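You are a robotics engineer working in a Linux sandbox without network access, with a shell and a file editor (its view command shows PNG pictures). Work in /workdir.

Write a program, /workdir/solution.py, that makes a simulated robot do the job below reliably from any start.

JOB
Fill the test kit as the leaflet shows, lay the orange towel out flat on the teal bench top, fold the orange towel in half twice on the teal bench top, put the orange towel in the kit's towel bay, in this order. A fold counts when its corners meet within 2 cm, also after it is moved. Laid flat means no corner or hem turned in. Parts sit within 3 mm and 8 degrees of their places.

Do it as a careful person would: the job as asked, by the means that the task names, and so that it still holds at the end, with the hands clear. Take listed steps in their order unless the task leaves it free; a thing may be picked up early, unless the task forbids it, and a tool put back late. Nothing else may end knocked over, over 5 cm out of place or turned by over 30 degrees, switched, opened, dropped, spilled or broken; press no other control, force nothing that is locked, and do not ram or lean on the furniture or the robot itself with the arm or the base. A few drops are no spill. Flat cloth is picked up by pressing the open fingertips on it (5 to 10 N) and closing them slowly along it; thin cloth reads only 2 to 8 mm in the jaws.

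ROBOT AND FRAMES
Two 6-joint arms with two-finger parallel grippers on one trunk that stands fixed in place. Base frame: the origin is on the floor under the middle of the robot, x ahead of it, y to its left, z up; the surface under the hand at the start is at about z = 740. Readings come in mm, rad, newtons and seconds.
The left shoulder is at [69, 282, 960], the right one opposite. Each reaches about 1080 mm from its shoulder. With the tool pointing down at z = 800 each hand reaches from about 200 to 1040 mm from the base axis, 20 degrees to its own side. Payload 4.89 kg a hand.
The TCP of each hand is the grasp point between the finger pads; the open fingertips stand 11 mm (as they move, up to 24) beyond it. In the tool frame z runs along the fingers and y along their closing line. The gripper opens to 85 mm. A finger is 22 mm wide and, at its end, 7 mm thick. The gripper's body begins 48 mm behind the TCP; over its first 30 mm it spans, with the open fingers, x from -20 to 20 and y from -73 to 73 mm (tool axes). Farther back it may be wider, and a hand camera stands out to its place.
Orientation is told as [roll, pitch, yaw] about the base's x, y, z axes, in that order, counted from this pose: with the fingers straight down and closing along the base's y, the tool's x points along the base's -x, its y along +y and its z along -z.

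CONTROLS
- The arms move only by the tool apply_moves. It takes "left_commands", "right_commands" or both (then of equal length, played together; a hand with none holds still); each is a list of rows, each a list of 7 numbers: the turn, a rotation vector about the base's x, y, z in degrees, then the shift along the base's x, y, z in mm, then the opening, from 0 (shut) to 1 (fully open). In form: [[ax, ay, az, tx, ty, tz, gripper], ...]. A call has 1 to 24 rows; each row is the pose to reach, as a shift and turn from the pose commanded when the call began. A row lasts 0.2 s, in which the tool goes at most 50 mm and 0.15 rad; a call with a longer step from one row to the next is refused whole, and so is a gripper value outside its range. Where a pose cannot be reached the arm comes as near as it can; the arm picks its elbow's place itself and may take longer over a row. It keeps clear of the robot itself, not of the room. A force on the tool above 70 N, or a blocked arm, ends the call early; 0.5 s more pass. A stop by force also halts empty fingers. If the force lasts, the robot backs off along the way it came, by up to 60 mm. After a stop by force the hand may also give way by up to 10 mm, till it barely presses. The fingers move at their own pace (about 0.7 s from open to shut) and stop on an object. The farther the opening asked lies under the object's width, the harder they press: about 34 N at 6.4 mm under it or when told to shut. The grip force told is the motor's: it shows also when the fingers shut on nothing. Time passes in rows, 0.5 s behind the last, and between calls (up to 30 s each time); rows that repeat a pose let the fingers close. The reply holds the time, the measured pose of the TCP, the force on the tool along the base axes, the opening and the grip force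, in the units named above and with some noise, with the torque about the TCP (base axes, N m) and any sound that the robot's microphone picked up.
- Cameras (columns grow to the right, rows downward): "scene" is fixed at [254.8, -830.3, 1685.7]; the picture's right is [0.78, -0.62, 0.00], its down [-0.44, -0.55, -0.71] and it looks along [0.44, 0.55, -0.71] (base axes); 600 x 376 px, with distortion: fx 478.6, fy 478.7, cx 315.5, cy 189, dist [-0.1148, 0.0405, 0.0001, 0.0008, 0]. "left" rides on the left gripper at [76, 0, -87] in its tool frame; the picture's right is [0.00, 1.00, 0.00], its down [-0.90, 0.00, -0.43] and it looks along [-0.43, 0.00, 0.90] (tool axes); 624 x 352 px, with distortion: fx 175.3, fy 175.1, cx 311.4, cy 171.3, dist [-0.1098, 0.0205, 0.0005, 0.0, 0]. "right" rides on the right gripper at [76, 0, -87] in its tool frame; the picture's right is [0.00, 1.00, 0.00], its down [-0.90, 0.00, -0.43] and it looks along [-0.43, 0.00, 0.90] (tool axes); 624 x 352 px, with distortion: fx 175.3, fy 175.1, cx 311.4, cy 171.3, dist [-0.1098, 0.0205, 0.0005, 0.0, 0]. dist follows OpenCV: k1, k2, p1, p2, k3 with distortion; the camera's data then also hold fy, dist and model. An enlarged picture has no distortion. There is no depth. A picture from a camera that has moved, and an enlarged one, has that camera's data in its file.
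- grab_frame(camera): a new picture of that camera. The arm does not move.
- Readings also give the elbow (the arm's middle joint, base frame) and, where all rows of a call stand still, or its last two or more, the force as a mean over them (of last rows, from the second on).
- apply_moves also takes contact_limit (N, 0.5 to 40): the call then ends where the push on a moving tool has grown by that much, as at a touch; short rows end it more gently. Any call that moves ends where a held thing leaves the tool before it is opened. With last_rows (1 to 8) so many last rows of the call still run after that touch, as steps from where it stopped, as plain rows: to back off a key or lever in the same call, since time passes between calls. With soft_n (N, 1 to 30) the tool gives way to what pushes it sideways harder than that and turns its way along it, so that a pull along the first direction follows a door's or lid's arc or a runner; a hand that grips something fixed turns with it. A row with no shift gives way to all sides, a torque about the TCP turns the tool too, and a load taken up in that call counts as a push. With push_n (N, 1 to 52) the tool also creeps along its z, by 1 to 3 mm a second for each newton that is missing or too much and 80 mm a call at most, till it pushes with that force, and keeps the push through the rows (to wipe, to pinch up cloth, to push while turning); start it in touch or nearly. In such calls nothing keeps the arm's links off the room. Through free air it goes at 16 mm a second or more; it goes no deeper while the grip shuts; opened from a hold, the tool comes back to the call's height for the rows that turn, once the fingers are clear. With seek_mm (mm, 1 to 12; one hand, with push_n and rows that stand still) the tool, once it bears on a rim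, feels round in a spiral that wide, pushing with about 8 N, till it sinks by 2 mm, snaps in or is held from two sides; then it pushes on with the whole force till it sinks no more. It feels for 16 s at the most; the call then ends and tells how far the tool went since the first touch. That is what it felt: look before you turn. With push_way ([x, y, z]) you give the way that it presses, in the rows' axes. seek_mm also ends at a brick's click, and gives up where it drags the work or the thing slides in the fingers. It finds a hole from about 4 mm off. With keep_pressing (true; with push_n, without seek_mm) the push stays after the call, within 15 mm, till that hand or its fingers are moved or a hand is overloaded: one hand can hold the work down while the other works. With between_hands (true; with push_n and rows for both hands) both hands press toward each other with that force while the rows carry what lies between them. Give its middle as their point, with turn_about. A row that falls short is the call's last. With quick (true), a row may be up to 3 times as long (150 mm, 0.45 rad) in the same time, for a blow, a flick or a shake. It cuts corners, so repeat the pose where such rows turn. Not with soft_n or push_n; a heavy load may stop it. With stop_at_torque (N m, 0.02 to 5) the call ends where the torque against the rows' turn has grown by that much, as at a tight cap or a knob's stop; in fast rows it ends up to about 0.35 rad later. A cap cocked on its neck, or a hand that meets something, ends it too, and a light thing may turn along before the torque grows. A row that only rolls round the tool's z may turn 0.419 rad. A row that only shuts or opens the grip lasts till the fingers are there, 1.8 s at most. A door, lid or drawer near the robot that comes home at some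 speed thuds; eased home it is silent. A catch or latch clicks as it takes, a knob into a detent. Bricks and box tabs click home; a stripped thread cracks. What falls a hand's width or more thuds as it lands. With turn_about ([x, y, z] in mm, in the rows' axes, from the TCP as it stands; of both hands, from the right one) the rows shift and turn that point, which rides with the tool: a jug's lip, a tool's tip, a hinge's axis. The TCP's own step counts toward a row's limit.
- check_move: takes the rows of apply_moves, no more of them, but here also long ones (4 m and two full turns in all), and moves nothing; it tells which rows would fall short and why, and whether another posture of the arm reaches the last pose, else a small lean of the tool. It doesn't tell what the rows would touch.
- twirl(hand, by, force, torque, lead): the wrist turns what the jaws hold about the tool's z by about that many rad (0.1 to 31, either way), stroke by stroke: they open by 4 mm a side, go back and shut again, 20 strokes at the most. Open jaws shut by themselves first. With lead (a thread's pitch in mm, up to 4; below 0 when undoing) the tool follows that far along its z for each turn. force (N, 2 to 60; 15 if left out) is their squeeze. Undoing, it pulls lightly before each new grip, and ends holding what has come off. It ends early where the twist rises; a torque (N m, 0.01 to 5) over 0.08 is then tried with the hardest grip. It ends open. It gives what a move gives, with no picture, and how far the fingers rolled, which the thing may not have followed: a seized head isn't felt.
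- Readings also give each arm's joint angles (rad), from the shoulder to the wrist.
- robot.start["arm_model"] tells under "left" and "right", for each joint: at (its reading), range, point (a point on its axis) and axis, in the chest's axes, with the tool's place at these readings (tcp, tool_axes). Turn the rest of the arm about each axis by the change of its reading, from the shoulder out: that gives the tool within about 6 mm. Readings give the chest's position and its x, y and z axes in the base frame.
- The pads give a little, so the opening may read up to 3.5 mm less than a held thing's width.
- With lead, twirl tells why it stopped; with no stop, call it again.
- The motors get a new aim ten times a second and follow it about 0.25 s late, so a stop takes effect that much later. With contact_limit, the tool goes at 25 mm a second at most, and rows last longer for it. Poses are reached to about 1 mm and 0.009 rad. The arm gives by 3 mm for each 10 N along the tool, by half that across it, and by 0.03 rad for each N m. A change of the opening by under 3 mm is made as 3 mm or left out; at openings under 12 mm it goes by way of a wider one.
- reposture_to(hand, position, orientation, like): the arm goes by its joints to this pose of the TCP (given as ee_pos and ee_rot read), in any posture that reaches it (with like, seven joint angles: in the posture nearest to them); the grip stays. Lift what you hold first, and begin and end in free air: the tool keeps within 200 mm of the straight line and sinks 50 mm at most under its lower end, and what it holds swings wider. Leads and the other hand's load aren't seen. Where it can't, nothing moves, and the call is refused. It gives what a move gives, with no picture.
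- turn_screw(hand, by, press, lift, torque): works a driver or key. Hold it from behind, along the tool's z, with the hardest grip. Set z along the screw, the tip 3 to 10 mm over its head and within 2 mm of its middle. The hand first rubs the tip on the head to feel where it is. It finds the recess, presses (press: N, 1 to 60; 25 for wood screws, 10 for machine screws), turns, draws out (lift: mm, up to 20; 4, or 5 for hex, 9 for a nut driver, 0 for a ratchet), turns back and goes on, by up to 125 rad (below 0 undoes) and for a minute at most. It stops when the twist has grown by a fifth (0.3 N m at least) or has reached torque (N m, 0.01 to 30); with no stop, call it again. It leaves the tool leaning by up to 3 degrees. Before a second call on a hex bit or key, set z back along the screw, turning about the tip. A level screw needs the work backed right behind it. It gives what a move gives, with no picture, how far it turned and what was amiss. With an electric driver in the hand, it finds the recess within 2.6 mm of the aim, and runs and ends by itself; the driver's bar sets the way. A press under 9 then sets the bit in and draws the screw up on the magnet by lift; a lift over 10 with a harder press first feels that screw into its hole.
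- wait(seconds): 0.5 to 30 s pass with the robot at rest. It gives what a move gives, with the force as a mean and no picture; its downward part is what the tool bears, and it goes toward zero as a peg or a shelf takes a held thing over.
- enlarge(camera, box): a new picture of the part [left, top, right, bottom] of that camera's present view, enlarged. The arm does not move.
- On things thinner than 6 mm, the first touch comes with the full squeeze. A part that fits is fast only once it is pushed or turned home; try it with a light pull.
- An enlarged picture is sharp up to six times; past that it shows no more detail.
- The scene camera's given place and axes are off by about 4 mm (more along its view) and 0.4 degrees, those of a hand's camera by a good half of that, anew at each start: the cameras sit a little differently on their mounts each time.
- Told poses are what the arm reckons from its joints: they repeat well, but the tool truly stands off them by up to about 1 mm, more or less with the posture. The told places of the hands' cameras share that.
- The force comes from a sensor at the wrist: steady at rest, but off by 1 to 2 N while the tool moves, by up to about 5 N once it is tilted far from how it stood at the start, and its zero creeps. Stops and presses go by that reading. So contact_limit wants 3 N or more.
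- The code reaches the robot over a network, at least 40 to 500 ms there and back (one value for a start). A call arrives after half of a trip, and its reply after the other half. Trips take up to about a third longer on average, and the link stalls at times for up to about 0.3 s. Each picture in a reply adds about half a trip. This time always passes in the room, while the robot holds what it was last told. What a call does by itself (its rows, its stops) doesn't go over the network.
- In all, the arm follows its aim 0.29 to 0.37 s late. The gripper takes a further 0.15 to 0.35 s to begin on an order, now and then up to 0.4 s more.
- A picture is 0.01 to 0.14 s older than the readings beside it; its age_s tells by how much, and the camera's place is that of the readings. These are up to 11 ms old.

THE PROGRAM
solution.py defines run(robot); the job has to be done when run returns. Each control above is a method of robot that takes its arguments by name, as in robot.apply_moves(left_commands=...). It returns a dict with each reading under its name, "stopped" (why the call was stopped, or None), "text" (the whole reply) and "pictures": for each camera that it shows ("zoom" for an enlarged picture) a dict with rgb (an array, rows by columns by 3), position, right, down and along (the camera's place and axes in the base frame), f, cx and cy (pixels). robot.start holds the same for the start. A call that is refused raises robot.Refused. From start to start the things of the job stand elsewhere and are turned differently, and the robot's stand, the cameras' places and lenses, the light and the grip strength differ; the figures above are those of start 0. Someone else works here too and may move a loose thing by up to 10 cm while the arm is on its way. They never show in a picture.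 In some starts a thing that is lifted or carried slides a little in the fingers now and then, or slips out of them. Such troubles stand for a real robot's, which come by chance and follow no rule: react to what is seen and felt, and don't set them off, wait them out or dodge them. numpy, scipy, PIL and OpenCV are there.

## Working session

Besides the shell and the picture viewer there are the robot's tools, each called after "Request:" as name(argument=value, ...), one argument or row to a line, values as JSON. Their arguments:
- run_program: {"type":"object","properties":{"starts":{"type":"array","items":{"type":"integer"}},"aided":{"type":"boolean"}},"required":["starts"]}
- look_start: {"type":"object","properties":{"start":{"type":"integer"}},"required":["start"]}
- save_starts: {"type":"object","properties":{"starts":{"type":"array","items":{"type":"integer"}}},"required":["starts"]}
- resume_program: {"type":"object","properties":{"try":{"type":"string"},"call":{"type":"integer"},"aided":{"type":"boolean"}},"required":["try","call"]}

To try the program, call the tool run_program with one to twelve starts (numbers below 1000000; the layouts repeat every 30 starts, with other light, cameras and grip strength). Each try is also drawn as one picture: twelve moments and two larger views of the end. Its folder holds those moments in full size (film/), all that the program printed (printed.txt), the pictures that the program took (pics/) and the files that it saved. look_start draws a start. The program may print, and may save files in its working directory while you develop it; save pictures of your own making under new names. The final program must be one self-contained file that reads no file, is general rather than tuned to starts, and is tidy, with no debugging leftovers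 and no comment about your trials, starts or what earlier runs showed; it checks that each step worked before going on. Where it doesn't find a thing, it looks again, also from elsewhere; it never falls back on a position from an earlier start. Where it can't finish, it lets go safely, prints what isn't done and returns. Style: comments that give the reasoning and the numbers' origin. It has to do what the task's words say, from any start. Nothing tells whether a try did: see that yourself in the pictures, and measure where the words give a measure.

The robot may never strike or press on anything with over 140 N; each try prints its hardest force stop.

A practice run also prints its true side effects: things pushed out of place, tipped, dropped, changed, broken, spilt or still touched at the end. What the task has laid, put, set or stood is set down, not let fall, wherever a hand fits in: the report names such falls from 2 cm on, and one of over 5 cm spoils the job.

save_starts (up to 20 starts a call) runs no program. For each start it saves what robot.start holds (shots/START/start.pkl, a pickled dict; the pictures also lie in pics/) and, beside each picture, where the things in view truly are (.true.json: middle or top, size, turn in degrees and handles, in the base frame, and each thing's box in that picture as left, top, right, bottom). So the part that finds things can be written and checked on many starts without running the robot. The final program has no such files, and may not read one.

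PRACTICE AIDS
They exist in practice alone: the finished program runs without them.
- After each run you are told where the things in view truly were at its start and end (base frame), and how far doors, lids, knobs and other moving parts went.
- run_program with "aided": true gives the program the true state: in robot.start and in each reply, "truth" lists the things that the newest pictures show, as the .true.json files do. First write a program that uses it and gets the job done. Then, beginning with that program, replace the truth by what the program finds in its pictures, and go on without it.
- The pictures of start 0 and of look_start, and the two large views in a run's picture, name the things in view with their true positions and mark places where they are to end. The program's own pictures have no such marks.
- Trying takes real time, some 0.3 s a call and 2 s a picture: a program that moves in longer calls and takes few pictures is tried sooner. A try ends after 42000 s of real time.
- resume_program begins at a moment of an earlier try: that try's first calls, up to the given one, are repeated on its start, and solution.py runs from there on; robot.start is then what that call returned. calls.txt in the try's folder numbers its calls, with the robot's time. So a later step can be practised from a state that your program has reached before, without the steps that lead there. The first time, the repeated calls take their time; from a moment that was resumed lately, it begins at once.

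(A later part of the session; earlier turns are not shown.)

```bash
cd /workdir; cat src/60_towel.py
```

```text
# ---------------------------------------------------------------- spreading and folding the towel

TIPS_DOWN = BENCH + tip_length(0)   # the TCP's height when the shut fingertips touch the bench
# A pinch raises a ridge only with 45 mm of cloth or more between the fingers; by a hem, 12 mm of it stay outside.
HEM_INSET, HEM_PINCH, WIDE_PINCH = 37.5, 50.0, 64.0
LENGTHWISE = -90.0                  # the towel is trailed along the bench's long side
# A pinch from above catches only the top layer or two, so the folded towel is taken by an edge that juts out over
# the bench's left side: far enough for a finger to get under it, not so far that it hangs down. The conveyor
# beside the bench leaves room for a lean of 48 degrees.
OVERHANG, EDGE_LEAN = 31.0, 45.0
TWO_SHEETS, FOUR_SHEETS = 1.5, 3.1  # the jaws read 2.3 to 2.9 mm on two sheets and 3.3 to 5.1 mm on four


def nearer_hand(place):
    return max(HANDS, key=lambda h: spare_reach(h, at(place, 900)))


class Hold:
    """One or two pinches on a line of the towel. turn is the direction across that line, in which they close."""

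    def __init__(self, places, turn, openings, twists=None):
        self.places, self.turn, self.openings = places, turn, openings
        self.twists = twists or {h: 0.0 for h in places}
        self.hands = list(places)
        self.middle = np.mean(list(places.values()), axis=0)
        self.span = 2 * np.linalg.norm(places[self.hands[0]] - self.middle)
        # The cameras point along the line toward the right hand's end, which is away from the leaflet. Between
        # close hands there is no room for the left one.
        self.wrists = {h: -90 if h == "left" and 0 < self.span < 150 else 90 for h in places}

    def room(self):
        return min(spare_reach(h, at(p, TIPS_DOWN + 120)) for h, p in self.places.items())

    def pose(self, hand, point, height, turn, twist=0.0, lean=0.0):
        """A hand's goal with its fingertips that high over a point, leaning toward the direction turn."""
        # check_move gave these least spans for upright hands; each degree of outward lean wins 10 mm.
        least = np.interp(turn, [-115, -90, -60, -20, 40, 90], [280, 230, 170, 105, 105, 180])
        splay = max(least - self.span, 0) / 10 if len(self.hands) == 2 else 0.0
        axes = (tilted(turn, lean) @ tilted(turn + 90 * SIDES[hand], splay)
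                @ facing(min(turn + self.wrists[hand] + twist, most_yaw(hand, point))))
        return at(point, BENCH + height) - axes[:, 2] * tip_length(0), axes

    def poses(self, middle, height, turn, lean=0.0, opening=None):
        return {h: (*self.pose(h, middle + SIDES[h] * self.span / 2 * heading(turn + 90), height, turn, lean=lean),
                    opening) for h in self.hands}


class Towel:
    """Both hands spread and fold the towel; the left one stows it."""

    def __init__(self, arms, eyes, kit):
        self.arms, self.eyes, self.kit = arms, eyes, kit
        self.front = self.left_edge = None
        self.last_seen = kit.case.origin + (50, 565)
        self.leading = np.zeros(2)      # the way in which the towel was last trailed
        self.chance = np.random.default_rng(0)

    def lane(self):
        """The two ends of the stretch along which the towel is trailed: beside the case, before the leaflet."""
        x, y = self.front + 182, max(self.kit.case.origin[1] + 186, -130)
        while spare_reach("left", (x + 135, y, TIPS_DOWN + 290)) < 12 and y < 0:
            y += 5
        return np.array([x, y]), np.array([x, y + 370])

    def parked(self, hand, beside):
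        side = SIDES[hand]
        return np.array([450, side * max(side * beside + 330, 330), 1050])

    def travel(self, goals):
        """Takes both hands to their goals over the things on the bench. They change places along x only while
        they are well apart along y, or the forearms would cross."""
        def apart(places):
            shift = max(280 - (places["left"][1] - places["right"][1]), 0) / 2
            return {h: places[h] + (0, SIDES[h] * shift, 0) for h in HANDS}

        for _ in range(2):
            raised = {h: self.arms.above(h, 850) for h in HANDS}
            legs = [{h: (place, None, None) for h, place in places.items()} for places in (raised, apart(raised))]
            legs += [{h: (place, *goals[h][1:]) for h, place in apart({h: goals[h][0] for h in HANDS}).items()}, goals]
            stopped = self.follow(legs)
            if not stopped or self.arms.position("left")[1] > self.arms.position("right")[1] + 200:
                break
            # A hand that is caught under the other forearm cannot rise, but each is free to go to its own side.
            for h in HANDS:
                self.arms.move(**{h: (self.arms.aim[h][0] + (0, 100 * SIDES[h], 0), None, None)})
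        return stopped

    def look_from(self, post, hand, yaw=0.0, box=WIDE):
        goals = {h: (self.parked(h, post[1]), facing(), FULL_OPENING) for h in HANDS}
        self.travel({**goals, hand: (post, facing(yaw), FULL_OPENING)})
        return self.eyes.look(hand, box)

    def measure_bench(self):
        """Finds the bench's front left corner. Seen from two places and from opposite wrist angles it also gives away
        the shift of the left camera on its mount, which would count twice in the second fold."""
        def errors(q):
            for view in views:
                view.remount(np.array([*q[2:], 0, 0, 0]))
            return np.concatenate([view.on_plane(pixel, BENCH) - q[:2] for view, pixel in zip(views, pixels)])

        for x, y, z in ((70, 760, 1130), (0, 860, 1220), (0, 640, 1220)):
            corner = find_bench_corner(self.look_from(at(self.kit.case.origin + (x, y), z), "left"))
            if corner is None:
                continue
            views = []
            for offset, yaw in (((200, -45), -90), ((45, -45), -90), ((45, -45), 90)):
                self.arms.move(left=(at(corner + offset + CAMERA_ARM * heading(yaw), 900), facing(yaw), None))
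                views.append(self.eyes.look("left", WIDE))
            corners = [find_bench_corner(view) for view in views]
            if all(c is not None and np.linalg.norm(c - corner) < 20 for c in corners):
                pixels = [view.pixels(at(c, BENCH)) for view, c in zip(views, corners)]
                fit = least_squares(errors, [*corner, 0, 0, 0]).x
                self.front, self.left_edge, *self.eyes.mount["left"][:3] = fit
                return
        raise Unfinished("the bench's edges are not to be seen")

    def observe(self, z=BENCH + 2):
        """The towel's outline, from where it was last seen or else from all along the bench."""
        posts = [self.last_seen] + [np.array([self.front + 230, self.left_edge - y]) for y in (520, 200, 880)]
        shape = None
        for _ in range(6):
            post = at(posts.pop(0) + (15, 0), 1080)
            shape = find_towel(self.look_from(post, "right" if spare_reach("right", post) > 20 else "left"), z) or shape
            if shape is not None:
                self.last_seen = shape.middle
                posts.insert(0, shape.middle)
            if not posts or shape is not None and shape.whole:
                break
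        if shape is None:
            raise Unfinished("the towel is not to be seen")
        return shape

    def on_top(self, place):
        """Whether both fingers of a pinch there come down on the bench."""
        return place[0] > self.front + 42 and place[1] < self.left_edge - 42

    def follow(self, stations, **settings):
        return self.arms.move(**{h: [station[h] for station in stations] for h in stations[0]}, **settings)

    def hover(self, hold):
        goals = {h: (*hold.pose(h, p, 90, hold.turn, hold.twists[h]), hold.openings[h]) for h, p in hold.places.items()}
        for h in set(HANDS) - set(goals):
            goals[h] = (self.parked(h, hold.middle[1] + 120 * SIDES[h]), facing(), None)
        return not self.travel(goals)

    def holding(self, hands):
        return all(self.arms.width(h) > 0.5 for h in hands)

    def pinch(self, hold, raised=False):
        """Pinches up a ridge with each hand; a hand that comes up empty tries again, wider. Cloth that is raised
        above the bench is felt for first."""
        def goal(hand, height, opening):
            return (*hold.pose(hand, hold.places[hand], height, hold.turn, hold.twists[hand]), opening)

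        if not self.hover(hold):
            return False
        hands, thickness = hold.hands, 2.0
        if raised:
            hand, opening = hands[0], hold.openings[hands[0]]
            self.arms.move(step=5, options={"contact_limit": 3}, **{hand: goal(hand, 0, opening)})
            thickness = self.arms.position(hand)[2] - tip_length(opening) - BENCH
        for wider in (0, 12, 22):
            openings = {h: min(hold.openings[h] + wider, FULL_OPENING - 1) for h in hands}
            heights = {h: thickness + 5 + tip_length(openings[h]) - tip_length(0) for h in hands}
            if wider:
                self.arms.grip(**openings)
            self.arms.move(**{h: goal(h, heights[h], openings[h]) for h in hands})
            parts = np.linspace(0, 1, int(max(openings.values()) / 7) + 2)
            self.arms.move(options={"push_n": 8},
                           **{h: [goal(h, heights[h], openings[h] * (1 - part)) for part in parts] for h in hands})
            self.arms.move(step=12, **{h: goal(h, thickness + 18, 0) for h in hands})
            hands = [h for h in hold.hands if not self.holding([h])]
            if not hands:
                return True
        self.let_go(hold.hands, WIDE_PINCH)
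        return False

    def let_go(self, hands, opening):
        self.arms.grip(**{h: opening for h in hands})
        self.lift_off(hands)

    def lift_off(self, hands):
        self.arms.move(step=25, **{h: (self.arms.above(h, TIPS_DOWN + 75), None, None) for h in hands})

    def smooth_out(self, hold, place, turn, way, height, drag=0.0, opening=WIDE_PINCH):
        """Opens the fingers while they press: the rear one stays and pins the cloth, the front one wipes it out."""
        ahead = way * heading(turn)
        self.follow([hold.poses(place + (drag * min(k, 1) + width / 2) * ahead, height, turn, opening=width)
                     for k, width in enumerate([0, *np.linspace(0, opening, 6)])], options={"push_n": 6})
        self.lift_off(hold.hands)

    def set_down(self, hold, end, way):
        """Lands the flap that hangs out of the fingers so that it points ahead, and wipes the ridge flat."""
        ahead = self.leading = way * heading(LENGTHWISE)
        low = 3 + max(self.arms.width(h) for h in hold.hands) / 2
        # Going back on the last stretch keeps the flap from being tucked under.
        back = end - 18 * ahead
        self.follow([hold.poses(end, low + 24, LENGTHWISE), hold.poses(back, low, LENGTHWISE)], step=15)
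        self.smooth_out(hold, back, LENGTHWISE, way, low, drag=22)

    # ------------------------------------------------------------ laying it flat

    def seat_at(self, shape, tip, inward):
        """Place, closing direction and opening for pinching the towel by a tip, closing roughly along inward."""
        if tip.square:
            across, along = sorted(tip.sides, key=lambda side: -side @ inward)
            return tip.place + across * HEM_INSET + along * 15, angle_of(across), HEM_PINCH
        return shape.seat(tip.place, inward, 20), angle_of(inward), WIDE_PINCH

    def hold_for(self, shape, edge):
        """The way for the two hands to take an edge by its ends, or None."""
        for tips in (edge.tips, edge.tips[::-1]):
            seats = {h: self.seat_at(shape, tip, -edge.outward) for h, tip in zip(HANDS, tips)}
            turn = wrapped(angle_of(seats["left"][0] - seats["right"][0]) - 90)
            hold = Hold({h: s[0] for h, s in seats.items()}, turn, {h: s[2] for h, s in seats.items()},
                        {h: wrapped(s[1] - turn, 180) for h, s in seats.items()})
            # Far to the left the right hand has little room to cross under the left forearm.
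            least = -118 if hold.places["right"][1] < 180 else -104
            within_reach = least < turn <= least + 180 and hold.room() > 10 and hold.span > 150
            if within_reach and all(map(self.on_top, hold.places.values())):
                return hold
        return None

    def spread(self, hold, outward):
        """Lifts an edge, draws it taut and trails the towel down behind it."""
        if not self.pinch(hold):
            return
        way = np.sign(outward @ heading(hold.turn))
        start, end = self.lane()[::-int(way)]
        middle = (start + end) / 2
        hold.span = min(hold.span - 8, SIDE)
        stopped = self.follow([hold.poses(hold.middle + (middle - hold.middle) * (0.2 + 0.8 * part),
                                          130 + 170 * min(1.5 * part, 1), hold.turn + (LENGTHWISE - hold.turn) * part)
                               for part in (0, 0.33, 0.67, 1)], step=40)
        if not stopped and hold.span < SIDE - 10:
            stations = []
            for hold.span in np.arange(hold.span + 8, SIDE + 1, 8):
                stations.append(hold.poses(middle, 300, LENGTHWISE))
            self.follow(stations, options={"contact_limit": 3})
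            left, right = (self.arms.position(h) + self.arms.axes(h)[:, 2] * tip_length(0) for h in HANDS)
            hold.span = np.linalg.norm(left - right) - 5
        self.follow([hold.poses(start + part * (end - start), z, LENGTHWISE) for part, z in ((0, 285), (0.96, 38))],
                    step=35)
        self.set_down(hold, end, way)
        self.last_seen = end - 0.2 * (end - start)

    def drag(self, place, closing, opening, raised=False):
        """Lifts the towel by one pinch and trails it out to its length, within reach of both hands."""
        hand = nearer_hand(place)
        hold = Hold({hand: place}, wrapped(closing + 90, 180) - 90, {hand: opening})
        if not self.pinch(hold, raised):
            return
        way = SIDES[hand]
        start, end = self.lane()[::-int(way)]
        other = "right" if hand == "left" else "left"
        self.arms.move(**{hand: (at(place, TIPS_DOWN + (300 if raised else 220)), None, None),
                          other: (self.parked(other, end[1]), None, None)})
        self.follow([hold.poses(start + part * (end - start), z, LENGTHWISE)
                     for part, z in ((-0.1 if hand == "left" else 0, 340), (0.96, 38))], step=40)
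        self.set_down(hold, end, way)
        self.last_seen = end - 0.35 * (end - start)

    def raised_from(self, quad, k):
        """How far in from a corner the cloth bends up off the bench; 0 if that corner lies flat. From over the
        towel's middle a raised tip seems to reach as far as a flat one, but from outside it draws back to the bend."""
        corner, outward = quad.corners[k], quad.diagonals[k]
        post = at(corner + (100 - CAMERA_ARM) * outward, 825)
< truncated lines 270-293 >
...t.
        inset = np.clip(2 * quad.blunt[k] + 14, 36, 90)
        place = quad.corners[k] - inset * outward
        hand = nearer_hand(place)
        hold = Hold({hand: place}, wrapped(angle_of(outward) + 90, 180) - 90, {hand: 0.0})
        if self.hover(hold):
            self.follow([hold.poses(place, 5, hold.turn)])
            self.smooth_out(hold, place, hold.turn, np.sign(outward @ heading(hold.turn)), 5,
                            opening=min(inset + 14, FULL_OPENING))

    def improve(self, shape, idle, turn_over=False):
        """Takes the likeliest hem. The longer nothing has improved, the more is left to chance. Trailed the other
        way, the towel comes to lie on its other face."""
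        choices = []
        for edge in shape.edges():
            hold = self.hold_for(shape, edge) if edge.length > 170 else None
            if hold is None:
                continue
            cost = 0.8 * max(290 - edge.length, 0) + 4 * max(edge.length - 305, 0) + 1.5 * edge.bulge + 0.3 * edge.dent
            cost += sum(35 * (not tip.square) + 20 * (not tip.real) for tip in edge.tips)
            cost += sum(min(300 * shape.roughness(p, hold.turn + hold.twists[h]), 50) for h, p in hold.places.items())
            # What trailed has hung free and is likely to be a hem; the edge that led was bunched in the fingers.
            cost += 30 * edge.outward @ self.leading + self.chance.uniform(0, 50 * idle)
            choices.append((cost, hold, -edge.outward if turn_over else edge.outward))
        if choices:
            self.spread(*min(choices, key=lambda choice: choice[0])[1:])
            return
        seats = [(60 * tip.square + self.chance.uniform(0, 50 * idle) + np.linalg.norm(tip.place - shape.middle),
                  self.seat_at(shape, tip, unit(shape.middle - tip.place))) for tip in shape.tips]
        seats = [(merit, seat) for merit, seat in seats if self.on_top(seat[0])] + [(0, (shape.middle, 0, WIDE_PINCH))]
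        self.drag(*max(seats, key=lambda seat: seat[0])[1])

    def lay_flat(self):
        """Works on the towel until its outline is a full square, and returns that."""
        best, idle, wipes = 0.0, 0, 0
        for attempt in range(20):
            shape = self.observe()
            quad = Quad(shape)
            # Wrinkles leave a corner up to 7 mm short of where its hems meet; one that is turned in stays 13 mm short.
            blunt = quad.blunt.max()
            # Smooth cloth covers 94 to 97 % of the taut square. A ripple is put up with only if it keeps coming back.
            smooth = shape.share > (0.938 if attempt < 8 else 0.92)
            if smooth and quad.measures(SIDE, SIDE, 4) and (blunt < 5 or wipes):
                return quad
            nearly = shape.share > 0.9 and quad.lengths.min() > 0.92 * SIDE and quad.lengths.max() < 1.05 * SIDE
            if nearly and 5 <= blunt < 45 and wipes < (2 if blunt < 11 else 1):
                wipes += 1
                for k in np.flatnonzero(quad.blunt >= max(5, blunt / 2)):
                    self.wipe_corner(quad, k)
            elif nearly and 11 <= blunt < 45:
                # A corner that wiping does not open is underneath, and too light to fall open when it hangs.
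                self.improve(shape, 0, turn_over=True)
                quad, wipes = Quad(self.observe()), 0
                k = (quad.blunt * ((quad.corners - self.last_seen) @ self.leading < 0)).argmax()
                if 11 <= quad.blunt[k] < 45:
                    self.wipe_corner(quad, k)
            elif self.kit.case.covers(shape.middle, 20):
                self.drag(shape.seat(self.kit.case.point(BAY_MIDDLE), heading(0), 35), 0, WIDE_PINCH, raised=True)
            else:
                idle = 0 if shape.share > best + 0.03 else min(idle + 1, 3)
                best, wipes = max(best, shape.share), 0
                self.improve(shape, idle)
        raise Unfinished("the towel does not lie flat")

    # ------------------------------------------------------------ folding and stowing

    def first_fold(self, quad):
        """Lifts the towel by its midline, so that it hangs doubled, and trails it down toward the robot."""
        k = quad.side_toward(90)
        left, right = quad.middles[k], quad.middles[k - 2]
        along = unit(left - right)
        hold = Hold({"left": left - 16 * along, "right": right + 16 * along}, wrapped(angle_of(along) - 90),
                    {h: HEM_PINCH for h in HANDS})
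        if not self.pinch(hold):
            return False
        depth = SIDE / 2 - HEM_PINCH / 2
        # Beside the leaflet, and not so near the trunk or so far to the left that the right arm runs out of room.
        start = np.array([max(self.front + 335, 615), min(self.left_edge - 220, 370)])
        while spare_reach("right", at(start - (0, hold.span / 2), TIPS_DOWN + depth + 35)) < 15:
            start[1] -= 5
        self.follow([hold.poses(hold.middle, depth + 35, hold.turn), hold.poses(start, depth + 35, 0)], step=25)
        landing = ((0, depth + 18), (125, depth - 20), (225, 25), (260, 8))
        self.follow([hold.poses(start - (x, 0), z, 0) for x, z in landing], step=30)
        # The ridge stands up between the fingers; going on with them half open lays it over into the crease.
        self.arms.grip(left=26, right=26)
        self.follow([hold.poses(start - (x, 0), z, 0) for x, z in ((300, 10), (320, 78))], step=20)
        self.last_seen = start - (200, 0)
        return True

    def slide(self, quad, length, facing_now, overhang):
        """Draws the folded towel under the lightly pressing fingertips till the side that now faces that direction
        overhangs the left edge. The layers cling to each other better than to the bench, so they move as one."""
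        k = quad.side_toward(facing_now)
        middle, turn = quad.axis(k)
        turn, behind = wrapped(turn), SIDE / 4 - 8
        place = middle + ((quad.middles[k - 2] - middle) @ heading(turn) + length - behind) * heading(turn)
        end = np.array([place[0], self.left_edge + overhang - behind])
        touch = BENCH + tip_length(FULL_OPENING)
        if self.travel({"left": (at(place, 850), facing(turn), FULL_OPENING),
                        "right": (self.parked("right", place[1]), facing(), None)}):
            return False
        self.arms.move(left=(at(place, touch + 10), None, None))
        self.arms.move(left=(at(place, touch - 4), None, None), step=2, options={"contact_limit": 3})
        # The turn is finished before a corner can swing out over the edge.
        for goal in (np.maximum(place, end - (0, 80)), end):
            self.arms.move(left=(at(goal, self.arms.position("left")[2]), facing(90), None), step=12,
                           options={"push_n": 3})
        self.lift_off(["left"])
        self.last_seen = middle + end - place
        return np.linalg.norm(self.arms.position("left")[:2] - end) < 10

    def jaw(self, point, height, lean, opening, turn):
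        """A goal for the left hand, leaning toward turn, with the tip of its lower finger that high over a point."""
        axes = tilted(turn, lean) @ facing(turn - 90)
        across = axes[:, 1] * np.sign(axes[2, 1])
        return at(point, BENCH + height) + across * opening / 2 - axes[:, 2] * tip_length(opening), axes, opening

    def take_edge(self, quad, aside, thickness):
        """Takes all layers by the overhanging side, that far ahead of its middle: the lower finger comes up under
        them, then the upper one shuts. Returns the fingertips' place and the outward direction, or None if the jaws
        hold less than that thickness."""
        middle, turn = quad.axis(quad.side_toward(90))
        outward = heading(turn)
        brink = middle + aside * heading(turn - 90)
        brink = brink + (self.left_edge - brink[1]) / outward[1] * outward

        def stations(*path):
            return [self.jaw(brink + out * outward, z, EDGE_LEAN, opening, turn) for out, z, opening in path]

        if self.travel({"left": stations((48, 70, 84))[0], "right": (self.parked("right", brink[1]), facing(), None)}):
            return None
        self.arms.move(left=stations((48, -15, 84)), step=30)
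        self.arms.move(left=stations((35, -32, 84), (6, -32, 84)), step=20, options={"contact_limit": 8})
        # The hem sticks to the pad, so the finger swings outward as it rises, to keep the cloth straight.
        self.arms.move(left=stations((14, -20, 76), (15, -10, 64), (11, 8, 50)), step=8)
        self.arms.move(left=stations(*[(11, 8, opening) for opening in (38, 26, 14, 0)]))
        self.arms.grip(left=0)
        if self.arms.width("left") > thickness:
            return brink + 11 * outward, turn
        self.arms.move(left=stations((20, 8, 40), (55, 25, 40), (55, 80, 40)), step=15)
        return None

    def pick_up(self, quad, facing_now, overhang, aside, thickness):
        """Slides the folded towel to the edge and takes it there; a grip that misses a layer is tried again with more
        overhang. Returns the outline, the fingertips' place and the outward direction, or None."""
        length = quad.length_toward(facing_now)
        for more in (0, 3, 7, 11):
            if not self.slide(quad, length, facing_now, overhang + more):
                return None
            quad, facing_now = Quad(self.observe()), 90
            if not quad.measures(max(length, SIDE / 2), SIDE / 2, 14):
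                return None
            # The end that juts out droops and looks short, so the overhang is told from the other end.
            if abs(quad.middles[:, 1].min() + length - self.left_edge - overhang - more) < 9:
                taken = self.take_edge(quad, aside, thickness)
                if taken:
                    return (quad, *taken)
                quad = Quad(self.observe())
        return None

    def second_fold(self, quad):
        """Turns the overhanging end of the strip over onto its other end, as one turns a page."""
        # The corners are on the long side away from the robot, so the grip is a little to that side.
        aside, length = 12.0, quad.length_toward(90)
        taken = self.pick_up(quad, 90, OVERHANG, aside, TWO_SHEETS)
        if not taken:
            return False
        quad, seat, turn = taken
        outward = heading(turn)
        reach = (seat - quad.corners[quad.corner_toward(turn - 135)]) @ outward
        far = seat - reach * outward

        def stations(*path):
            return [self.jaw(far + s * outward, z, lean, opening, turn) for s, z, lean, opening in path]

        self.arms.move(left=stations((240, 58, 35, 0), (160, 118, 0.1, 0)), step=20)
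        # The lying half may have slid meanwhile; from up here its end is in plain view.
        shape = find_towel(self.eyes.look("left", [162, 40, 462, 250]), BENCH + 3)
        if shape is not None:
            along, across = turned(shape.outline - far, -turn).T
            end = along[(np.abs(along) < 25) & (np.abs(across + 35) < 18)]
            flanks = across[np.abs(along - 35) < 12]
            if len(end) > 25 and len(flanks) > 30 and abs(np.ptp(flanks) - SIDE / 2) < 15:
                far = far + turned((np.median(end), (flanks.min() + flanks.max()) / 2 - aside), turn)
        # The hem falls beyond the fingertips by as much as it stands in the jaws, less 4 mm that the lying half is
        # pushed on. Stowing will work the top layers back by 2 mm and sideways by 3, which is allowed for here.
        bite = np.clip(length - (seat - far) @ outward, 14, 28)
        end, far = bite - 4 - 2, far + 3 * heading(turn + 90)
        self.arms.move(left=stations((end + 80, 100, -25, 0), (end + 30, 55, -38, 0), (end, 12, -38, 0)), step=20)
        self.arms.move(left=stations(*[(end, 12, -38, opening) for opening in (14, 24, 34)]))
        self.arms.move(left=stations((end - 35, 12, -38, 34), (end - 50, 82, -38, 34)), step=12)
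        self.last_seen = far + SIDE / 4 * outward
        return True

    def stow(self, quad):
        """Carries the stack by its free edges, which keeps the layers together, and trails it down into the bay."""
        self.kit.locate_case()
        aside = -15.0
        # The stack is stiffer than the strip, and its shortest layer needs a good hold too.
        taken = self.pick_up(quad, -90, OVERHANG + 3, aside, FOUR_SHEETS)
        if not taken:
            return False
        _, seat, turn = taken
        bay, along = self.kit.case.point(BAY_MIDDLE + (aside, 0)), 90 + self.kit.case.yaw

        def station(s, z, lean, opening=0.0):
            return self.jaw(bay + s * heading(along), BAY_FLOOR - BENCH + z, lean, opening, along)

        # Where the bay is at the end of the arm's reach, the hand leans flatter, then lands short and pushes on.
        for short, flatter in [(max(extra - 9, 0), min(extra, 9)) for extra in range(0, 45, 3)]:
            if spare_reach("left", *station(short - 48, 120, EDGE_LEAN + flatter)[:2]) > 5:
                break
        lifting = [self.jaw(seat - s * heading(turn), z, EDGE_LEAN, 0, turn)
                   for s, z in ((35, 60), (90, 125), (110, 185))]
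        self.arms.move(left=lifting, right=[(self.parked("right", bay[1]), None, None)] * len(lifting), step=30)
        self.arms.move(left=station(short, 181, EDGE_LEAN + flatter), step=35)
        # The hanging crease touches down near the bay's far wall; the hand then draws back as it sinks.
        landing = ((short - 45, 165, 45 + flatter), (short - 48, 120, 45 + flatter), (short, 82, 45),
                   (short + 36, 42, 42), (short / 2 + 52, 17, 35), (52, 16, 35))
        self.arms.move(left=[station(*stop) for stop in landing], step=16)
        self.arms.move(left=[station(52, 16, 35, opening) for opening in (14, 26, 36)])
        self.arms.move(left=[station(84, 26, 35, 36), station(105, 96, 35, 36)], step=12)
        self.last_seen = bay
        return True

    def is_stowed(self):
        shape = self.observe(BAY_FLOOR + 9)
        self.kit.inspect()
        inside = np.abs(self.kit.case.local(shape.outline) - BAY_MIDDLE) < BAY_SIZE / 2 + 3
        # A lower layer that has buckled shows only as a dent in a side.
        quad = Quad(shape)
        return (bool(inside.all()) and quad.is_folded(SIDE / 2, 8) and quad.ragged < 6
                and not quad.is_staggered(quad.corner_toward(135)))

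    def put_away(self):
        """A fold that has not come out neat is shaken out and made anew."""
        self.measure_bench()
        for _ in range(4):
            if not self.first_fold(self.lay_flat()):
                continue
            quad = Quad(self.observe())
            if not (quad.is_folded(SIDE, 10) and self.second_fold(quad)):
                continue
            quad = Quad(self.observe())
            neat = quad.is_folded(SIDE / 2, 8) and not quad.is_staggered(quad.corner_toward(-45))
            if neat and self.stow(quad) and self.is_stowed():
                return
        raise Unfinished("the towel is not folded neatly and stowed")
```

```bash
cd /workdir; sed -n 260,300p src/60_towel.py; cat src/50_towel_vision.py
```

```text
        self.follow([hold.poses(start + part * (end - start), z, LENGTHWISE)
                     for part, z in ((-0.1 if hand == "left" else 0, 340), (0.96, 38))], step=40)
        self.set_down(hold, end, way)
        self.last_seen = end - 0.35 * (end - start)

    def raised_from(self, quad, k):
        """How far in from a corner the cloth bends up off the bench; 0 if that corner lies flat. From over the
        towel's middle a raised tip seems to reach as far as a flat one, but from outside it draws back to the bend."""
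        corner, outward = quad.corners[k], quad.diagonals[k]
        post = at(corner + (100 - CAMERA_ARM) * outward, 825)
        shape = find_towel(self.look_from(post, nearer_hand(corner), angle_of(-outward), [187, 130, 437, 270]))
        short = ((corner - shape.outline) @ outward).min() if shape else 0.0
        return short if short > quad.blunt[k] + 6 else 0.0

    def unbend_corner(self, quad, k, bend):
        """Cloth that has been creased keeps about 55 degrees of it, and loses them only when bent as far the other
        way. So the raised tip is held upright while the corner is peeled back behind it, and let go in the air."""
        outward = quad.diagonals[k]
        place = quad.corners[k] - bend * outward
        hand = nearer_hand(place)
        hold = Hold({hand: place}, wrapped(angle_of(outward) + 90, 180) - 90, {hand: 46.0})

        def stations(*path):
            return [hold.poses(place - s * outward, z, hold.turn, opening=opening) for s, z, opening in path]

        if self.hover(hold):
            self.follow(stations(*[(0, 3, opening) for opening in (46, 34, 22, 10, 0)]))
            self.arms.grip(**{hand: 0})
            self.follow(stations((25, 36, 0), (80, 46, 0), (80, 46, 0), (20, 48, 0)), step=15)
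            self.let_go([hand], 60)

    def wipe_corner(self, quad, k):
        outward = quad.diagonals[k]
        # A corner that is turned in reaches twice as far inward as its fold does; the wipe begins behind it.
        inset = np.clip(2 * quad.blunt[k] + 14, 36, 90)
        place = quad.corners[k] - inset * outward
        hand = nearer_hand(place)
        hold = Hold({hand: place}, wrapped(angle_of(outward) + 90, 180) - 90, {hand: 0.0})
        if self.hover(hold):
            self.follow([hold.poses(place, 5, hold.turn)])
            self.smooth_out(hold, place, hold.turn, np.sign(outward @ heading(hold.turn)), 5,


# ---------------------------------------------------------------- seeing the towel

SIDE = 300.0     # of the square towel


class Tip:
    """A corner of the outline. sides point away from it; blunt is how far the cloth stays short of it."""

    def __init__(self, place, sides, blunt, index, real=True):
        self.place, self.sides, self.blunt, self.index, self.real = place, sides, blunt, index, real
        self.angle = abs(wrapped(angle_of(sides[0]) - angle_of(sides[1])))
        self.square = abs(self.angle - 90) < 14 and blunt < 3.5


class Edge:
    """The stretch of outline from one tip to another; bulge and dent are how far it leaves their chord."""

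    def __init__(self, shape, first, second):
        self.tips = first, second
        chord = second.place - first.place
        self.length, self.middle = np.linalg.norm(chord), (first.place + second.place) / 2
        self.outward = turned(unit(chord), 90)
        path = shape.along(first.index, np.arange((second.index - first.index) % len(shape.outline)))
        offsets = (path - self.middle) @ self.outward
        self.bulge, self.dent = max(offsets.max(), 0), max(-offsets.min(), 0)


def fit_line(points):
    """A point on the best line and its direction, from the first points toward the last."""
    middle = points.mean(0)
    direction = np.linalg.svd(points - middle, full_matrices=False)[2][0]
    return middle, direction * np.sign(direction @ (points[-1] - points[0]))


def cross(a, b):
    return a[..., 0] * b[..., 1] - a[..., 1] * b[..., 0]


def meet(first, second):
    (p, u), (q, v) = first, second
    return p + u * cross(q - p, v) / (cross(u, v) or 1e-9)


class Shape:
    """The towel's outline from above, clockwise, with a point for each mm of its length."""

    def __init__(self, plan, mask):
        self.plan, self.mask = plan, mask
        self.share = mask.sum() * plan.grain ** 2 / SIDE ** 2
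        self.middle = plan.point(np.argwhere(mask).mean(0)[::-1])
        self.whole = bool(plan.seen[cv2.dilate(mask, plan.disc(7)) > 0].all())
        ring = plan.point(max(cv2.findContours(mask, cv2.RETR_EXTERNAL, cv2.CHAIN_APPROX_NONE)[0], key=len)[:, 0])
        ring = ndimage.gaussian_filter1d(ring, 1.0, axis=0, mode="wrap")
        run = np.concatenate([[0], np.cumsum(np.linalg.norm(np.diff(ring, axis=0), axis=1))])
        self.outline = np.stack([np.interp(np.arange(run[-1]), run, ring[:, k]) for k in (0, 1)], -1)
        self.tips = self.find_tips()
        # Flat terry changes its brightness by under 1 % a mm; creases do by 2 % and more.
        inner = cv2.erode(mask, plan.disc(7)).astype(np.float32)
        shade = cv2.GaussianBlur(np.log(plan.rgb.sum(-1, dtype=np.float32) + 10) * inner, (0, 0), 2)
        shade /= np.maximum(cv2.GaussianBlur(inner, (0, 0), 2), 1e-3)
        self.contrast = np.hypot(*np.gradient(shade)) * inner
        self.creases = ((self.contrast > 0.015) | (mask == 0)).astype(np.float32)

    def along(self, index, steps):
        return self.outline[(index + np.asarray(steps)) % len(self.outline)]

    def find_tips(self):
        back, ahead = (np.roll(self.outline, steps, 0) - self.outline for steps in (14, -14))
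        bend = 180 - np.degrees(np.arctan2(cross(back, ahead), (back * ahead).sum(1))) % 360
        tips = []
        for index in np.flatnonzero((bend > 35) & (bend == ndimage.maximum_filter1d(bend, 25, mode="wrap"))):
            lines = [fit_line(self.along(index, way * np.arange(5, 24))) for way in (-1, 1)]
            sharp = abs(cross(lines[0][1], lines[1][1])) > 0.3
            place = meet(*lines) if sharp else self.outline[index]
            blunt = np.linalg.norm(self.along(index, np.arange(-8, 9)) - place, axis=1).min()
            tips.append(Tip(place if blunt < 6 else self.outline[index], [u for _, u in lines], blunt, index))
        return tips

    def roughness(self, place, closing):
        """The share of the strip that a pinch gathers there which is creased or bare."""
        lengthwise, crosswise = np.meshgrid(np.arange(-28, 29, 2), np.arange(-8, 9, 2))
        strip = place + turned(np.stack([lengthwise, crosswise], -1), closing)
        return float(self.plan.sample(self.creases, strip).mean())

    def inner_edges(self, depth):
        """The places, one for each square mm, where a hem or sharp crease shows that deep inside the outline."""
        deep = cv2.distanceTransform(self.mask, cv2.DIST_L2, 5) * self.plan.grain > depth
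        return self.plan.point(np.argwhere(deep & (self.contrast > 0.022))[:, ::-1])

    def hem_end(self, corner, way):
        """The farthest place, going one way from a corner, up to which the outline may be a single smooth hem."""
        free = min((way * (tip.index - corner.index) - 1) % len(self.outline) for tip in self.tips)
        for length in range(min(free - 15, 280), 175, -10):
            direction = fit_line(self.along(corner.index, way * np.arange(length - 40, length)))[1]
            place, inward = self.along(corner.index, way * length), turned(direction, -90 * way)
            if self.roughness(place - 15 * direction + 37 * inward, angle_of(inward)) < 0.04:
                return Tip(place, [-direction, inward], 0.0, corner.index + way * length, real=False)
        return None

    def edges(self):
        pairs = [(a, b) for a in self.tips for b in self.tips if a is not b]
        pairs += [(tip, self.hem_end(tip, way))[::way] for tip in self.tips if tip.square for way in (1, -1)]
        return [Edge(self, a, b) for a, b in pairs if a and b]

    def seat(self, point, closing, reach, breadth=10.0):
        """The place nearest to the point where a strip that long and broad each way lies on the cloth."""
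        size = int(np.hypot(reach, breadth) / self.plan.grain) + 1
        offsets = np.stack(np.meshgrid(*[np.arange(-size, size + 1) * self.plan.grain] * 2), -1)
        footprint = (np.abs(offsets @ closing) <= reach) & (np.abs(cross(offsets, closing)) <= breadth)
        places = self.plan.point(np.argwhere(cv2.erode(self.mask, footprint.astype(np.uint8)))[:, ::-1])
        return places[np.linalg.norm(places - point, axis=1).argmin()] if len(places) else self.middle


class Quad:
    """The four straight sides that fit a shape best. Side k runs clockwise from corner k to corner k + 1."""

    def __init__(self, shape):
        self.shape = shape
        turn = cv2.minAreaRect(shape.outline.astype(np.float32))[2]
        ends = [(shape.outline @ heading(turn + 45 - 90 * k)).argmax() for k in range(5)]
        paths = [shape.along(a, np.arange(max((b - a) % len(shape.outline), 20))) for a, b in zip(ends, ends[1:])]
        lines = [fit_line(path[len(path) // 7:-(len(path) // 7)]) for path in paths]
        self.corners = np.array([meet(lines[k - 1], lines[k]) for k in range(4)])
        self.middles = (self.corners + np.roll(self.corners, -1, 0)) / 2
        self.lengths = np.linalg.norm(self.corners - np.roll(self.corners, -1, 0), axis=1)
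        self.outward = np.array([turned(direction, 90) for _, direction in lines])
        self.diagonals = np.array([unit(self.outward[k - 1] + self.outward[k]) for k in range(4)])
        # How far the cloth stays short of each corner, and how far any side leaves its line.
        self.blunt = np.array([np.linalg.norm(shape.outline - corner, axis=1).min() for corner in self.corners])
        self.ragged = max(np.abs(cross(path[12:-12] - point, direction)).max(initial=0)
                          for path, (point, direction) in zip(paths, lines))

    def side_toward(self, direction):
        return int((self.outward @ heading(direction)).argmax())

    def length_toward(self, direction):
        k = self.side_toward(direction)
        return (self.lengths[k - 1] + self.lengths[k - 3]) / 2

    def axis(self, k):
        """A point on the middle line that runs toward side k, and its direction, told from the two flanks alone."""
        return (self.middles[k - 1] + self.middles[k - 3]) / 2, angle_of(self.outward[k - 1] - self.outward[k - 3]) - 90

    def measures(self, length, breadth, slack):
        """Whether it is a neat rectangle of that size. Laid-out cloth is up to 4 % shorter than taut cloth."""
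        wanted = np.roll([length, breadth] * 2, self.lengths[:2].argmax())
        return (np.all(self.lengths > 0.96 * wanted - slack) and np.all(self.lengths < wanted + 3 + slack)
                and max(self.ragged, self.blunt.max()) < 4 + slack)

    def is_folded(self, length, slack):
        """Whether it is the towel folded to half its width and that length, with no flap lying on top."""
        return self.measures(length, SIDE / 2, slack) and len(self.shape.inner_edges(20)) < 80

    def corner_toward(self, direction):
        return int((self.corners @ heading(direction)).argmax())

    def is_staggered(self, k):
        """Whether a layer is turned back at a corner, or ends more than 13 mm short of it; with the stack's
        thickness that would use up the 2 cm within which the corners must meet."""
        return (np.linalg.norm(self.shape.inner_edges(13) - self.corners[k], axis=1) < 55).sum() > 20


def find_towel(view, z=BENCH + 2):
    """The largest orange patch in the view, or None."""
    plan = Plan(view, view.place[:2] - 520, view.place[:2] + 520, z, 1.0)
    red, green = plan.rgb[..., 0].astype(np.float32), plan.rgb[..., 1]
    # This ratio is 0.1 where a pixel is half bench and half towel, and holds in shadows and sheen too.
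    mask, orange = red - green > 0.1 * (red + green) + 2, coloured(plan.rgb, "orange")
    if view.glares:
        mask, orange = warmth(plan.rgb) > 15, orange | coloured(plan.rgb, "brass")
    count, labels = cv2.connectedComponents(
        cv2.morphologyEx((mask & plan.seen).astype(np.uint8), cv2.MORPH_OPEN, plan.disc(3)))
    areas = np.bincount(labels[orange > 0], minlength=count + 1)
    areas[0] = 0
    return Shape(plan, filled(labels == areas.argmax())) if areas.max() > 2500 else None


def find_bench_corner(view):
    """The x of the bench's front edge and the y of its left edge; None unless both are in view."""
    plan = Plan(view, view.place[:2] - 330, view.place[:2] + 330, BENCH, 0.5)
    teal = cv2.morphologyEx(coloured(plan.rgb, "teal") & plan.seen, cv2.MORPH_OPEN, plan.disc(11))
    depths = []
    # In both of these each row runs from outside of the bench inward.
    for inside, seen in ((teal, plan.seen), (teal.T[:, ::-1], plan.seen.T[:, ::-1])):
        first = inside.argmax(1)
        rows = inside.any(1) & (first > 16) & seen[np.arange(len(first)), first - 16]
        if rows.sum() * plan.grain < 80:
            return None
        # Where the towel covers the edge the teal begins later, never earlier.
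        first = first[rows]
        depths.append(first[np.abs(first - np.sort(first)[len(first) // 4]) <= 4].mean() - 0.5)
    return plan.point((depths[0], len(teal) - 1 - depths[1]))
```

```bash
cd /workdir; cat src/10_motion.py src/20_vision.py src/90_run.py
```

```text
"""Fills the test kit, then spreads the towel, folds it twice and lays it in the kit's bay.

All is found with the two hand cameras. Lengths are in mm and angles in degrees, in the robot's base frame.
"""
import cv2
import numpy as np
from scipy import ndimage
from scipy.optimize import least_squares
from scipy.spatial.transform import Rotation

HANDS = ("left", "right")
SIDES = {"left": 1.0, "right": -1.0}
BENCH = 740.0                           # height of the bench top
FULL_OPENING = 85.0
TOOL_DOWN = np.diag([-1.0, 1.0, -1.0])  # tool axes at roll = pitch = yaw = 0


class Unfinished(Exception):
    """A step could not be brought about; the text says which."""


def facing(yaw=0.0, pitch=0.0, roll=0.0):
    """Tool axes for angles in degrees."""
    return Rotation.from_euler("xyz", [roll, pitch, yaw], degrees=True).as_matrix() @ TOOL_DOWN


def heading(angle):
    return np.array([np.cos(np.radians(angle)), np.sin(np.radians(angle))])


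def tilted(direction, angle):
    """The turn that leans an upright tool's body toward a direction."""
    return Rotation.from_rotvec(at(heading(direction + 90), 0.0) * np.radians(angle)).as_matrix()


def angle_of(vector):
    return float(np.degrees(np.arctan2(vector[1], vector[0])))


def wrapped(angle, period=360.0):
    return (angle + period / 2) % period - period / 2


def turned(points, angle):
    c, s = heading(angle)
    return np.asarray(points, float) @ np.array([[c, s], [-s, c]])


def unit(vector):
    return vector / max(np.linalg.norm(vector), 1e-9)


def at(xy, z):
    """Ground-plan points lifted to a height."""
    xy = np.asarray(xy, float)[..., :2]
    return np.concatenate([xy, np.broadcast_to(z, xy.shape[:-1])[..., None]], -1)


def tip_length(opening):
    """How far the fingertips stand beyond the TCP: they swing on 57 mm links, 24 mm out when shut."""
    return np.sqrt(57.15 ** 2 - (opening / 2 - 5) ** 2) - 32.9


def arm_plane(hand, wrist):
    """The wrist's offset from the arm's swing axis, and the direction of the arm's plane, which passes 134 mm
    outside of the wrist. These lengths and those below are read from the robot's arm model."""
    offset = wrist - (60.0, 420.0 * SIDES[hand], 960.0)
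    return offset, angle_of(offset) + SIDES[hand] * np.degrees(np.arcsin(134 / max(np.hypot(*offset[:2]), 134)))


def spare_reach(hand, position, axes=TOOL_DOWN):
    """How much farther the arm could stretch: its long links measure 813 mm together, then comes one of 100 mm
    at right angles to the tool, then 242 mm along the tool."""
    offset, plane = arm_plane(hand, position - 242 * axes[:, 2])
    outward = at(heading(plane), 0.0)
    link = unit(np.cross(axes[:, 2], at(heading(plane + 90), 0.0)))
    offset = offset - 100 * link * np.sign(link @ outward)
    return 813 - np.hypot(offset @ outward, offset[2])


def most_yaw(hand, point):
    """The wrist turns 175 degrees from the arm's own plane."""
    return min(arm_plane(hand, at(point, 960.0))[1] + 168, 162)


class Arms:
    """Moves in absolute poses. A goal is (position, axes, opening in mm); None keeps a value."""

    def __init__(self, robot):
        self.robot = robot
        self.reply = robot.start
        self.aim = {h: (self.position(h), self.axes(h)) for h in HANDS}
        self.opening = {h: 0.0 if self.reply[h + "_grip_force"] > 5 else min(self.width(h), FULL_OPENING)
                        for h in HANDS}

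    def position(self, hand):
        return np.array(self.reply[hand + "_ee_pos"], float)

    def axes(self, hand):
        return Rotation.from_euler("xyz", self.reply[hand + "_ee_rot"]).as_matrix() @ TOOL_DOWN

    def yaw(self, hand):
        return angle_of(self.aim[hand][1][:, 1]) - 90.0

    def width(self, hand):
        return self.reply[hand + "_grip_width"]

    def move(self, step=48.0, options=None, **goals):
        """Goes through the goals in straight lines, the hands in step. Returns why it stopped, or None."""
        goals = {h: g if isinstance(g, list) else [g] for h, g in goals.items()}
        now = {h: (*self.aim[h], self.opening[h]) for h in goals}
        paths = {h: [] for h in goals}
        for leg in zip(*goals.values()):
            ends = {h: tuple(old if new is None else new for old, new in zip(now[h], goal))
                    for h, goal in zip(goals, leg)}
            shifts = {h: np.asarray(ends[h][0], float) - now[h][0] for h in goals}
            turns = {h: Rotation.from_matrix(ends[h][1] @ now[h][1].T).as_rotvec() for h in goals}
            count = 1
            for h in goals:
                if min(abs(now[h][1][2, 2]), abs(ends[h][1][2, 2])) > 0.7:
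                    # The wrist cannot pass through a half turn, so it must turn by way of yaw 0.
                    a, b = (wrapped(angle_of(pose[1][:, 1]) - 90.0) for pose in (now[h], ends[h]))
                    if abs(b - a) > 175 and turns[h][2] * (b - a) < 0:
                        turns[h] -= 2 * np.pi * unit(turns[h])
                # A row may turn 0.15 rad, or 0.419 rad when it does nothing but roll.
                rolls = not shifts[h].any() and np.linalg.norm(np.cross(turns[h], now[h][1][:, 2])) < 1e-4
                count = max(count, int(np.ceil(np.linalg.norm(shifts[h]) / step)),
                            int(np.ceil(np.linalg.norm(turns[h]) / (0.36 if rolls else 0.145))))
            for h in goals:
                paths[h] += [(now[h][0] + shifts[h] * part,
                              Rotation.from_rotvec(turns[h] * part).as_matrix() @ now[h][1], ends[h][2])
                             for part in np.arange(1, count + 1) / count]
                now[h] = paths[h][-1]
        return self.play(paths, options or {})

    def play(self, paths, options):
        length = len(next(iter(paths.values())))
        for first in range(0, length, 24):
            commands = {}
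            for h, path in paths.items():
                position, axes = self.aim[h]
                commands[h + "_commands"] = [
                    [*Rotation.from_matrix(a @ axes.T).as_rotvec(degrees=True).tolist(), *(p - position).tolist(),
                     float(np.clip(opening / FULL_OPENING, 0, 1))] for p, a, opening in path[first:first + 24]]
            self.reply = self.robot.apply_moves(**commands, **options)
            stopped = self.reply["stopped"]
            for h, path in paths.items():
                position, axes, self.opening[h] = path[first:first + 24][-1]
                # Stops, presses and rows that fall short leave the aim where the tool is.
                miss = np.linalg.norm(self.position(h) - position)
                if stopped or "push_n" in options or miss > 3:
                    position, axes = self.position(h), self.axes(h)
                self.aim[h] = (position, axes)
                if miss > 12 and "push_n" not in options:
                    stopped = stopped or "out of reach"
            if stopped:
                return stopped
        return None

    def grip(self, **openings):
        return self.move(**{h: (None, None, opening) for h, opening in openings.items()})

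    def above(self, hand, height):
        """The point at that height straight over the hand, or its own place if that is higher."""
        position = self.aim[hand][0]
        return at(position, max(height, position[2]))


# ---------------------------------------------------------------- cameras

TEAL = np.array([78.0, 130.0, 128.0])   # the bench colour that every picture is balanced to
WIDE = [112, 0, 512, 226]               # boxes to enlarge: all of the view above the fingers,
MIDDLE = [162, 20, 462, 190]            # the stretch straight under the camera,
CLOSE = [207, 100, 417, 218]            # and the stretch under the fingers


class View:
    """One picture with its geometry. mount is the camera's error: shift (mm) and turn (rad) in its own axes."""

    def __init__(self, picture, mount, gain=1.0):
        balanced = np.clip(picture["rgb"] * gain, 0, 255).astype(np.uint8)
        # A clipped channel was at least as bright as the others, so balancing must not tint the highlights.
        self.rgb = np.where(picture["rgb"] > 248, balanced.max(-1, keepdims=True), balanced)
        # In a much overexposed picture the pale things all run together at the level white.
        self.white = 255 * np.min(gain)
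        self.glares = self.white < 160
        self.told_place = np.array(picture["position"], float)
        self.told_axes = np.array([picture["right"], picture["down"], picture["along"]], float)
        self.focal = picture["f"]
        self.centre = np.array([picture["cx"], picture["cy"]], float)
        self.remount(mount)

    def remount(self, mount):
        self.place = self.told_place + mount[:3] @ self.told_axes
        self.axes = Rotation.from_rotvec(mount[3:]).as_matrix() @ self.told_axes

    def pixels(self, points):
        local = (np.asarray(points, float) - self.place) @ self.axes.T
        return local[..., :2] / np.maximum(local[..., 2:], 1e-3) * self.focal + self.centre

    def rays(self, pixels):
        return at((np.asarray(pixels, float) - self.centre) / self.focal, 1.0) @ self.axes

    def on_plane(self, pixels, z):
        rays = self.rays(pixels)
        return (self.place + rays * ((z - self.place[2]) / rays[..., 2])[..., None])[..., :2]

    def shows(self, points, margin=2):
        pixels = self.pixels(points)
        return ((pixels > margin) & (pixels < np.array(self.rgb.shape[1::-1]) - 1 - margin)).all(-1)

    def sample(self, field, points):
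        pixels = self.pixels(points)
        return ndimage.map_coordinates(field, [pixels[..., 1], pixels[..., 0]], order=1, mode="nearest")


class Plan:
    """A view redrawn to scale on a level plane: columns run along x, rows along y."""

    def __init__(self, view, low, high, z, grain):
        self.low, self.grain, self.z = np.asarray(low, float), grain, z
        grid = at(np.stack(np.meshgrid(np.arange(low[0], high[0], grain), np.arange(low[1], high[1], grain)), -1), z)
        pixels = view.pixels(grid).astype(np.float32)
        self.seen = view.shows(grid, 0)
        self.rgb = cv2.remap(view.rgb, pixels[..., 0], pixels[..., 1], cv2.INTER_LINEAR)

    def point(self, cell):
        return self.low + np.asarray(cell, float) * self.grain

    def cell(self, point):
        return (np.asarray(point, float)[..., :2] - self.low) / self.grain

    def disc(self, diameter):
        size = int(diameter / self.grain) | 1
        return cv2.getStructuringElement(cv2.MORPH_ELLIPSE, (size, size))

    def sample(self, field, points):
        cells = self.cell(points)
        return ndimage.map_coordinates(field, [cells[..., 1], cells[..., 0]], order=1, mode="nearest")


# Hue (OpenCV's 0..180), least saturation and least brightness. Measured hues: red 1, orange 11, brass 21,
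# yellow 28, green 69, teal 90, blue 110; the limits lie about half way between neighbours.
COLOURS = {"red": (-8, 4, 100, 35), "orange": (3, 16, 95, 35), "brass": (17, 24, 75, 60),
           "yellow": (25, 45, 100, 100), "brass or yellow": (15, 45, 25, 60),
           "green": (52, 75, 85, 30), "teal": (76, 104, 58, 25), "blue": (102, 125, 100, 30)}


def coloured(rgb, name):
    low, high, saturation, brightness = COLOURS[name]
    h, s, v = cv2.split(cv2.cvtColor(rgb, cv2.COLOR_RGB2HSV))
    return (((h.astype(int) - low) % 180 <= high - low) & (s >= saturation) & (v >= brightness)).astype(np.uint8)


def warmth(rgb):
    """Red minus blue: high on brass, yellow and orange, about zero on grey, negative on the bench."""
    return rgb[..., 0].astype(np.float32) - rgb[..., 2]


def whiteness(rgb):
    return rgb.min(-1).astype(np.float32)


def circle(radius, count=48):
    return radius * heading(np.arange(count) * 360.0 / count).T


def rim_pixels(view, field, centre, radius, z, span):
    """Where the field rises most steeply, going outward across an expected circle."""
    radii = radius + np.linspace(-span, span, 41)
    points = at(centre + circle(1.0)[:, None] * radii[:, None], z)
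    points = points[view.shows(points).all(1)]
    slope = ndimage.gaussian_filter1d(view.sample(field, points), max(1.0, 8.0 / span), axis=1, order=1)
    return view.pixels(points[np.arange(len(points)), slope.argmax(1)])


def fit_circle(view, field, centre, radius, z, spans, keep=None):
    """Centre of a level circle of known size, and the share of its rim that agrees."""
    share = 0.0
    for span in spans:
        points = view.on_plane(rim_pixels(view, field, centre, radius, z, span), z)
        if keep is not None:
            points = points[keep(points - centre)]
        if len(points) < 12:
            return centre, 0.0
        fit = least_squares(lambda c: np.linalg.norm(points - c, axis=1) - radius, centre, loss="cauchy", f_scale=0.4)
        centre, share = fit.x, float(np.mean(np.abs(fit.fun) < 0.8))
    return centre, share


class Eyes:
    """The hand cameras, each with its own colour balance and mount error."""

    def __init__(self, robot):
        self.robot = robot
        self.mount = {h: np.zeros(6) for h in HANDS}
        self.gain = {h: np.ones(3) for h in HANDS}

    def look(self, hand, box):
        picture = self.robot.enlarge(camera=hand, box=box)["pictures"]["zoom"]
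        bench = picture["rgb"][coloured(picture["rgb"], "teal") > 0]
        if len(bench) > 0.25 * picture["rgb"][..., 0].size:
            colour = np.median(bench[::7], axis=0)
            # Where the bench's green and blue are clipped, only its red tells the exposure.
            self.gain[hand] = TEAL / colour if colour.max() < 225 else np.full(3, TEAL[0] / colour[0])
        return View(picture, self.mount[hand], self.gain[hand])


def let_go_safely(arms):
    """Lowers whatever a hand still holds until it touches, lets go, and lifts the hands clear."""
    for hand in HANDS:
        if arms.opening[hand] == 0 and arms.width(hand) > 0.5:
            lowest = at(arms.position(hand), TIPS_DOWN + 10)
            arms.move(step=10, options={"contact_limit": 4}, **{hand: (lowest, None, None)})
            arms.grip(**{hand: min(arms.width(hand) + 25, FULL_OPENING)})
        arms.move(**{hand: (arms.above(hand, 950), None, None)})


def run(robot):
    arms, eyes = Arms(robot), Eyes(robot)
    kit = Kit(arms, eyes)
    try:
        # Out of the right hand's way, and out of its pictures.
        arms.move(left=(np.array([480.0, 470.0, 1080.0]), facing(), None))
        kit.fill()
        Towel(arms, eyes, kit).put_away()
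        print("The towel lies folded in its bay.")
    except (Unfinished, robot.Refused) as trouble:
        print(f"Not done: the towel is not stowed. What stopped the work: {trouble}.")
        let_go_safely(arms)
    missing = ", ".join(POCKETS[number][0] for number in kit.empty)
    print(f"Not done: these pockets of the kit are empty: {missing}." if missing else "The kit is full.")
```

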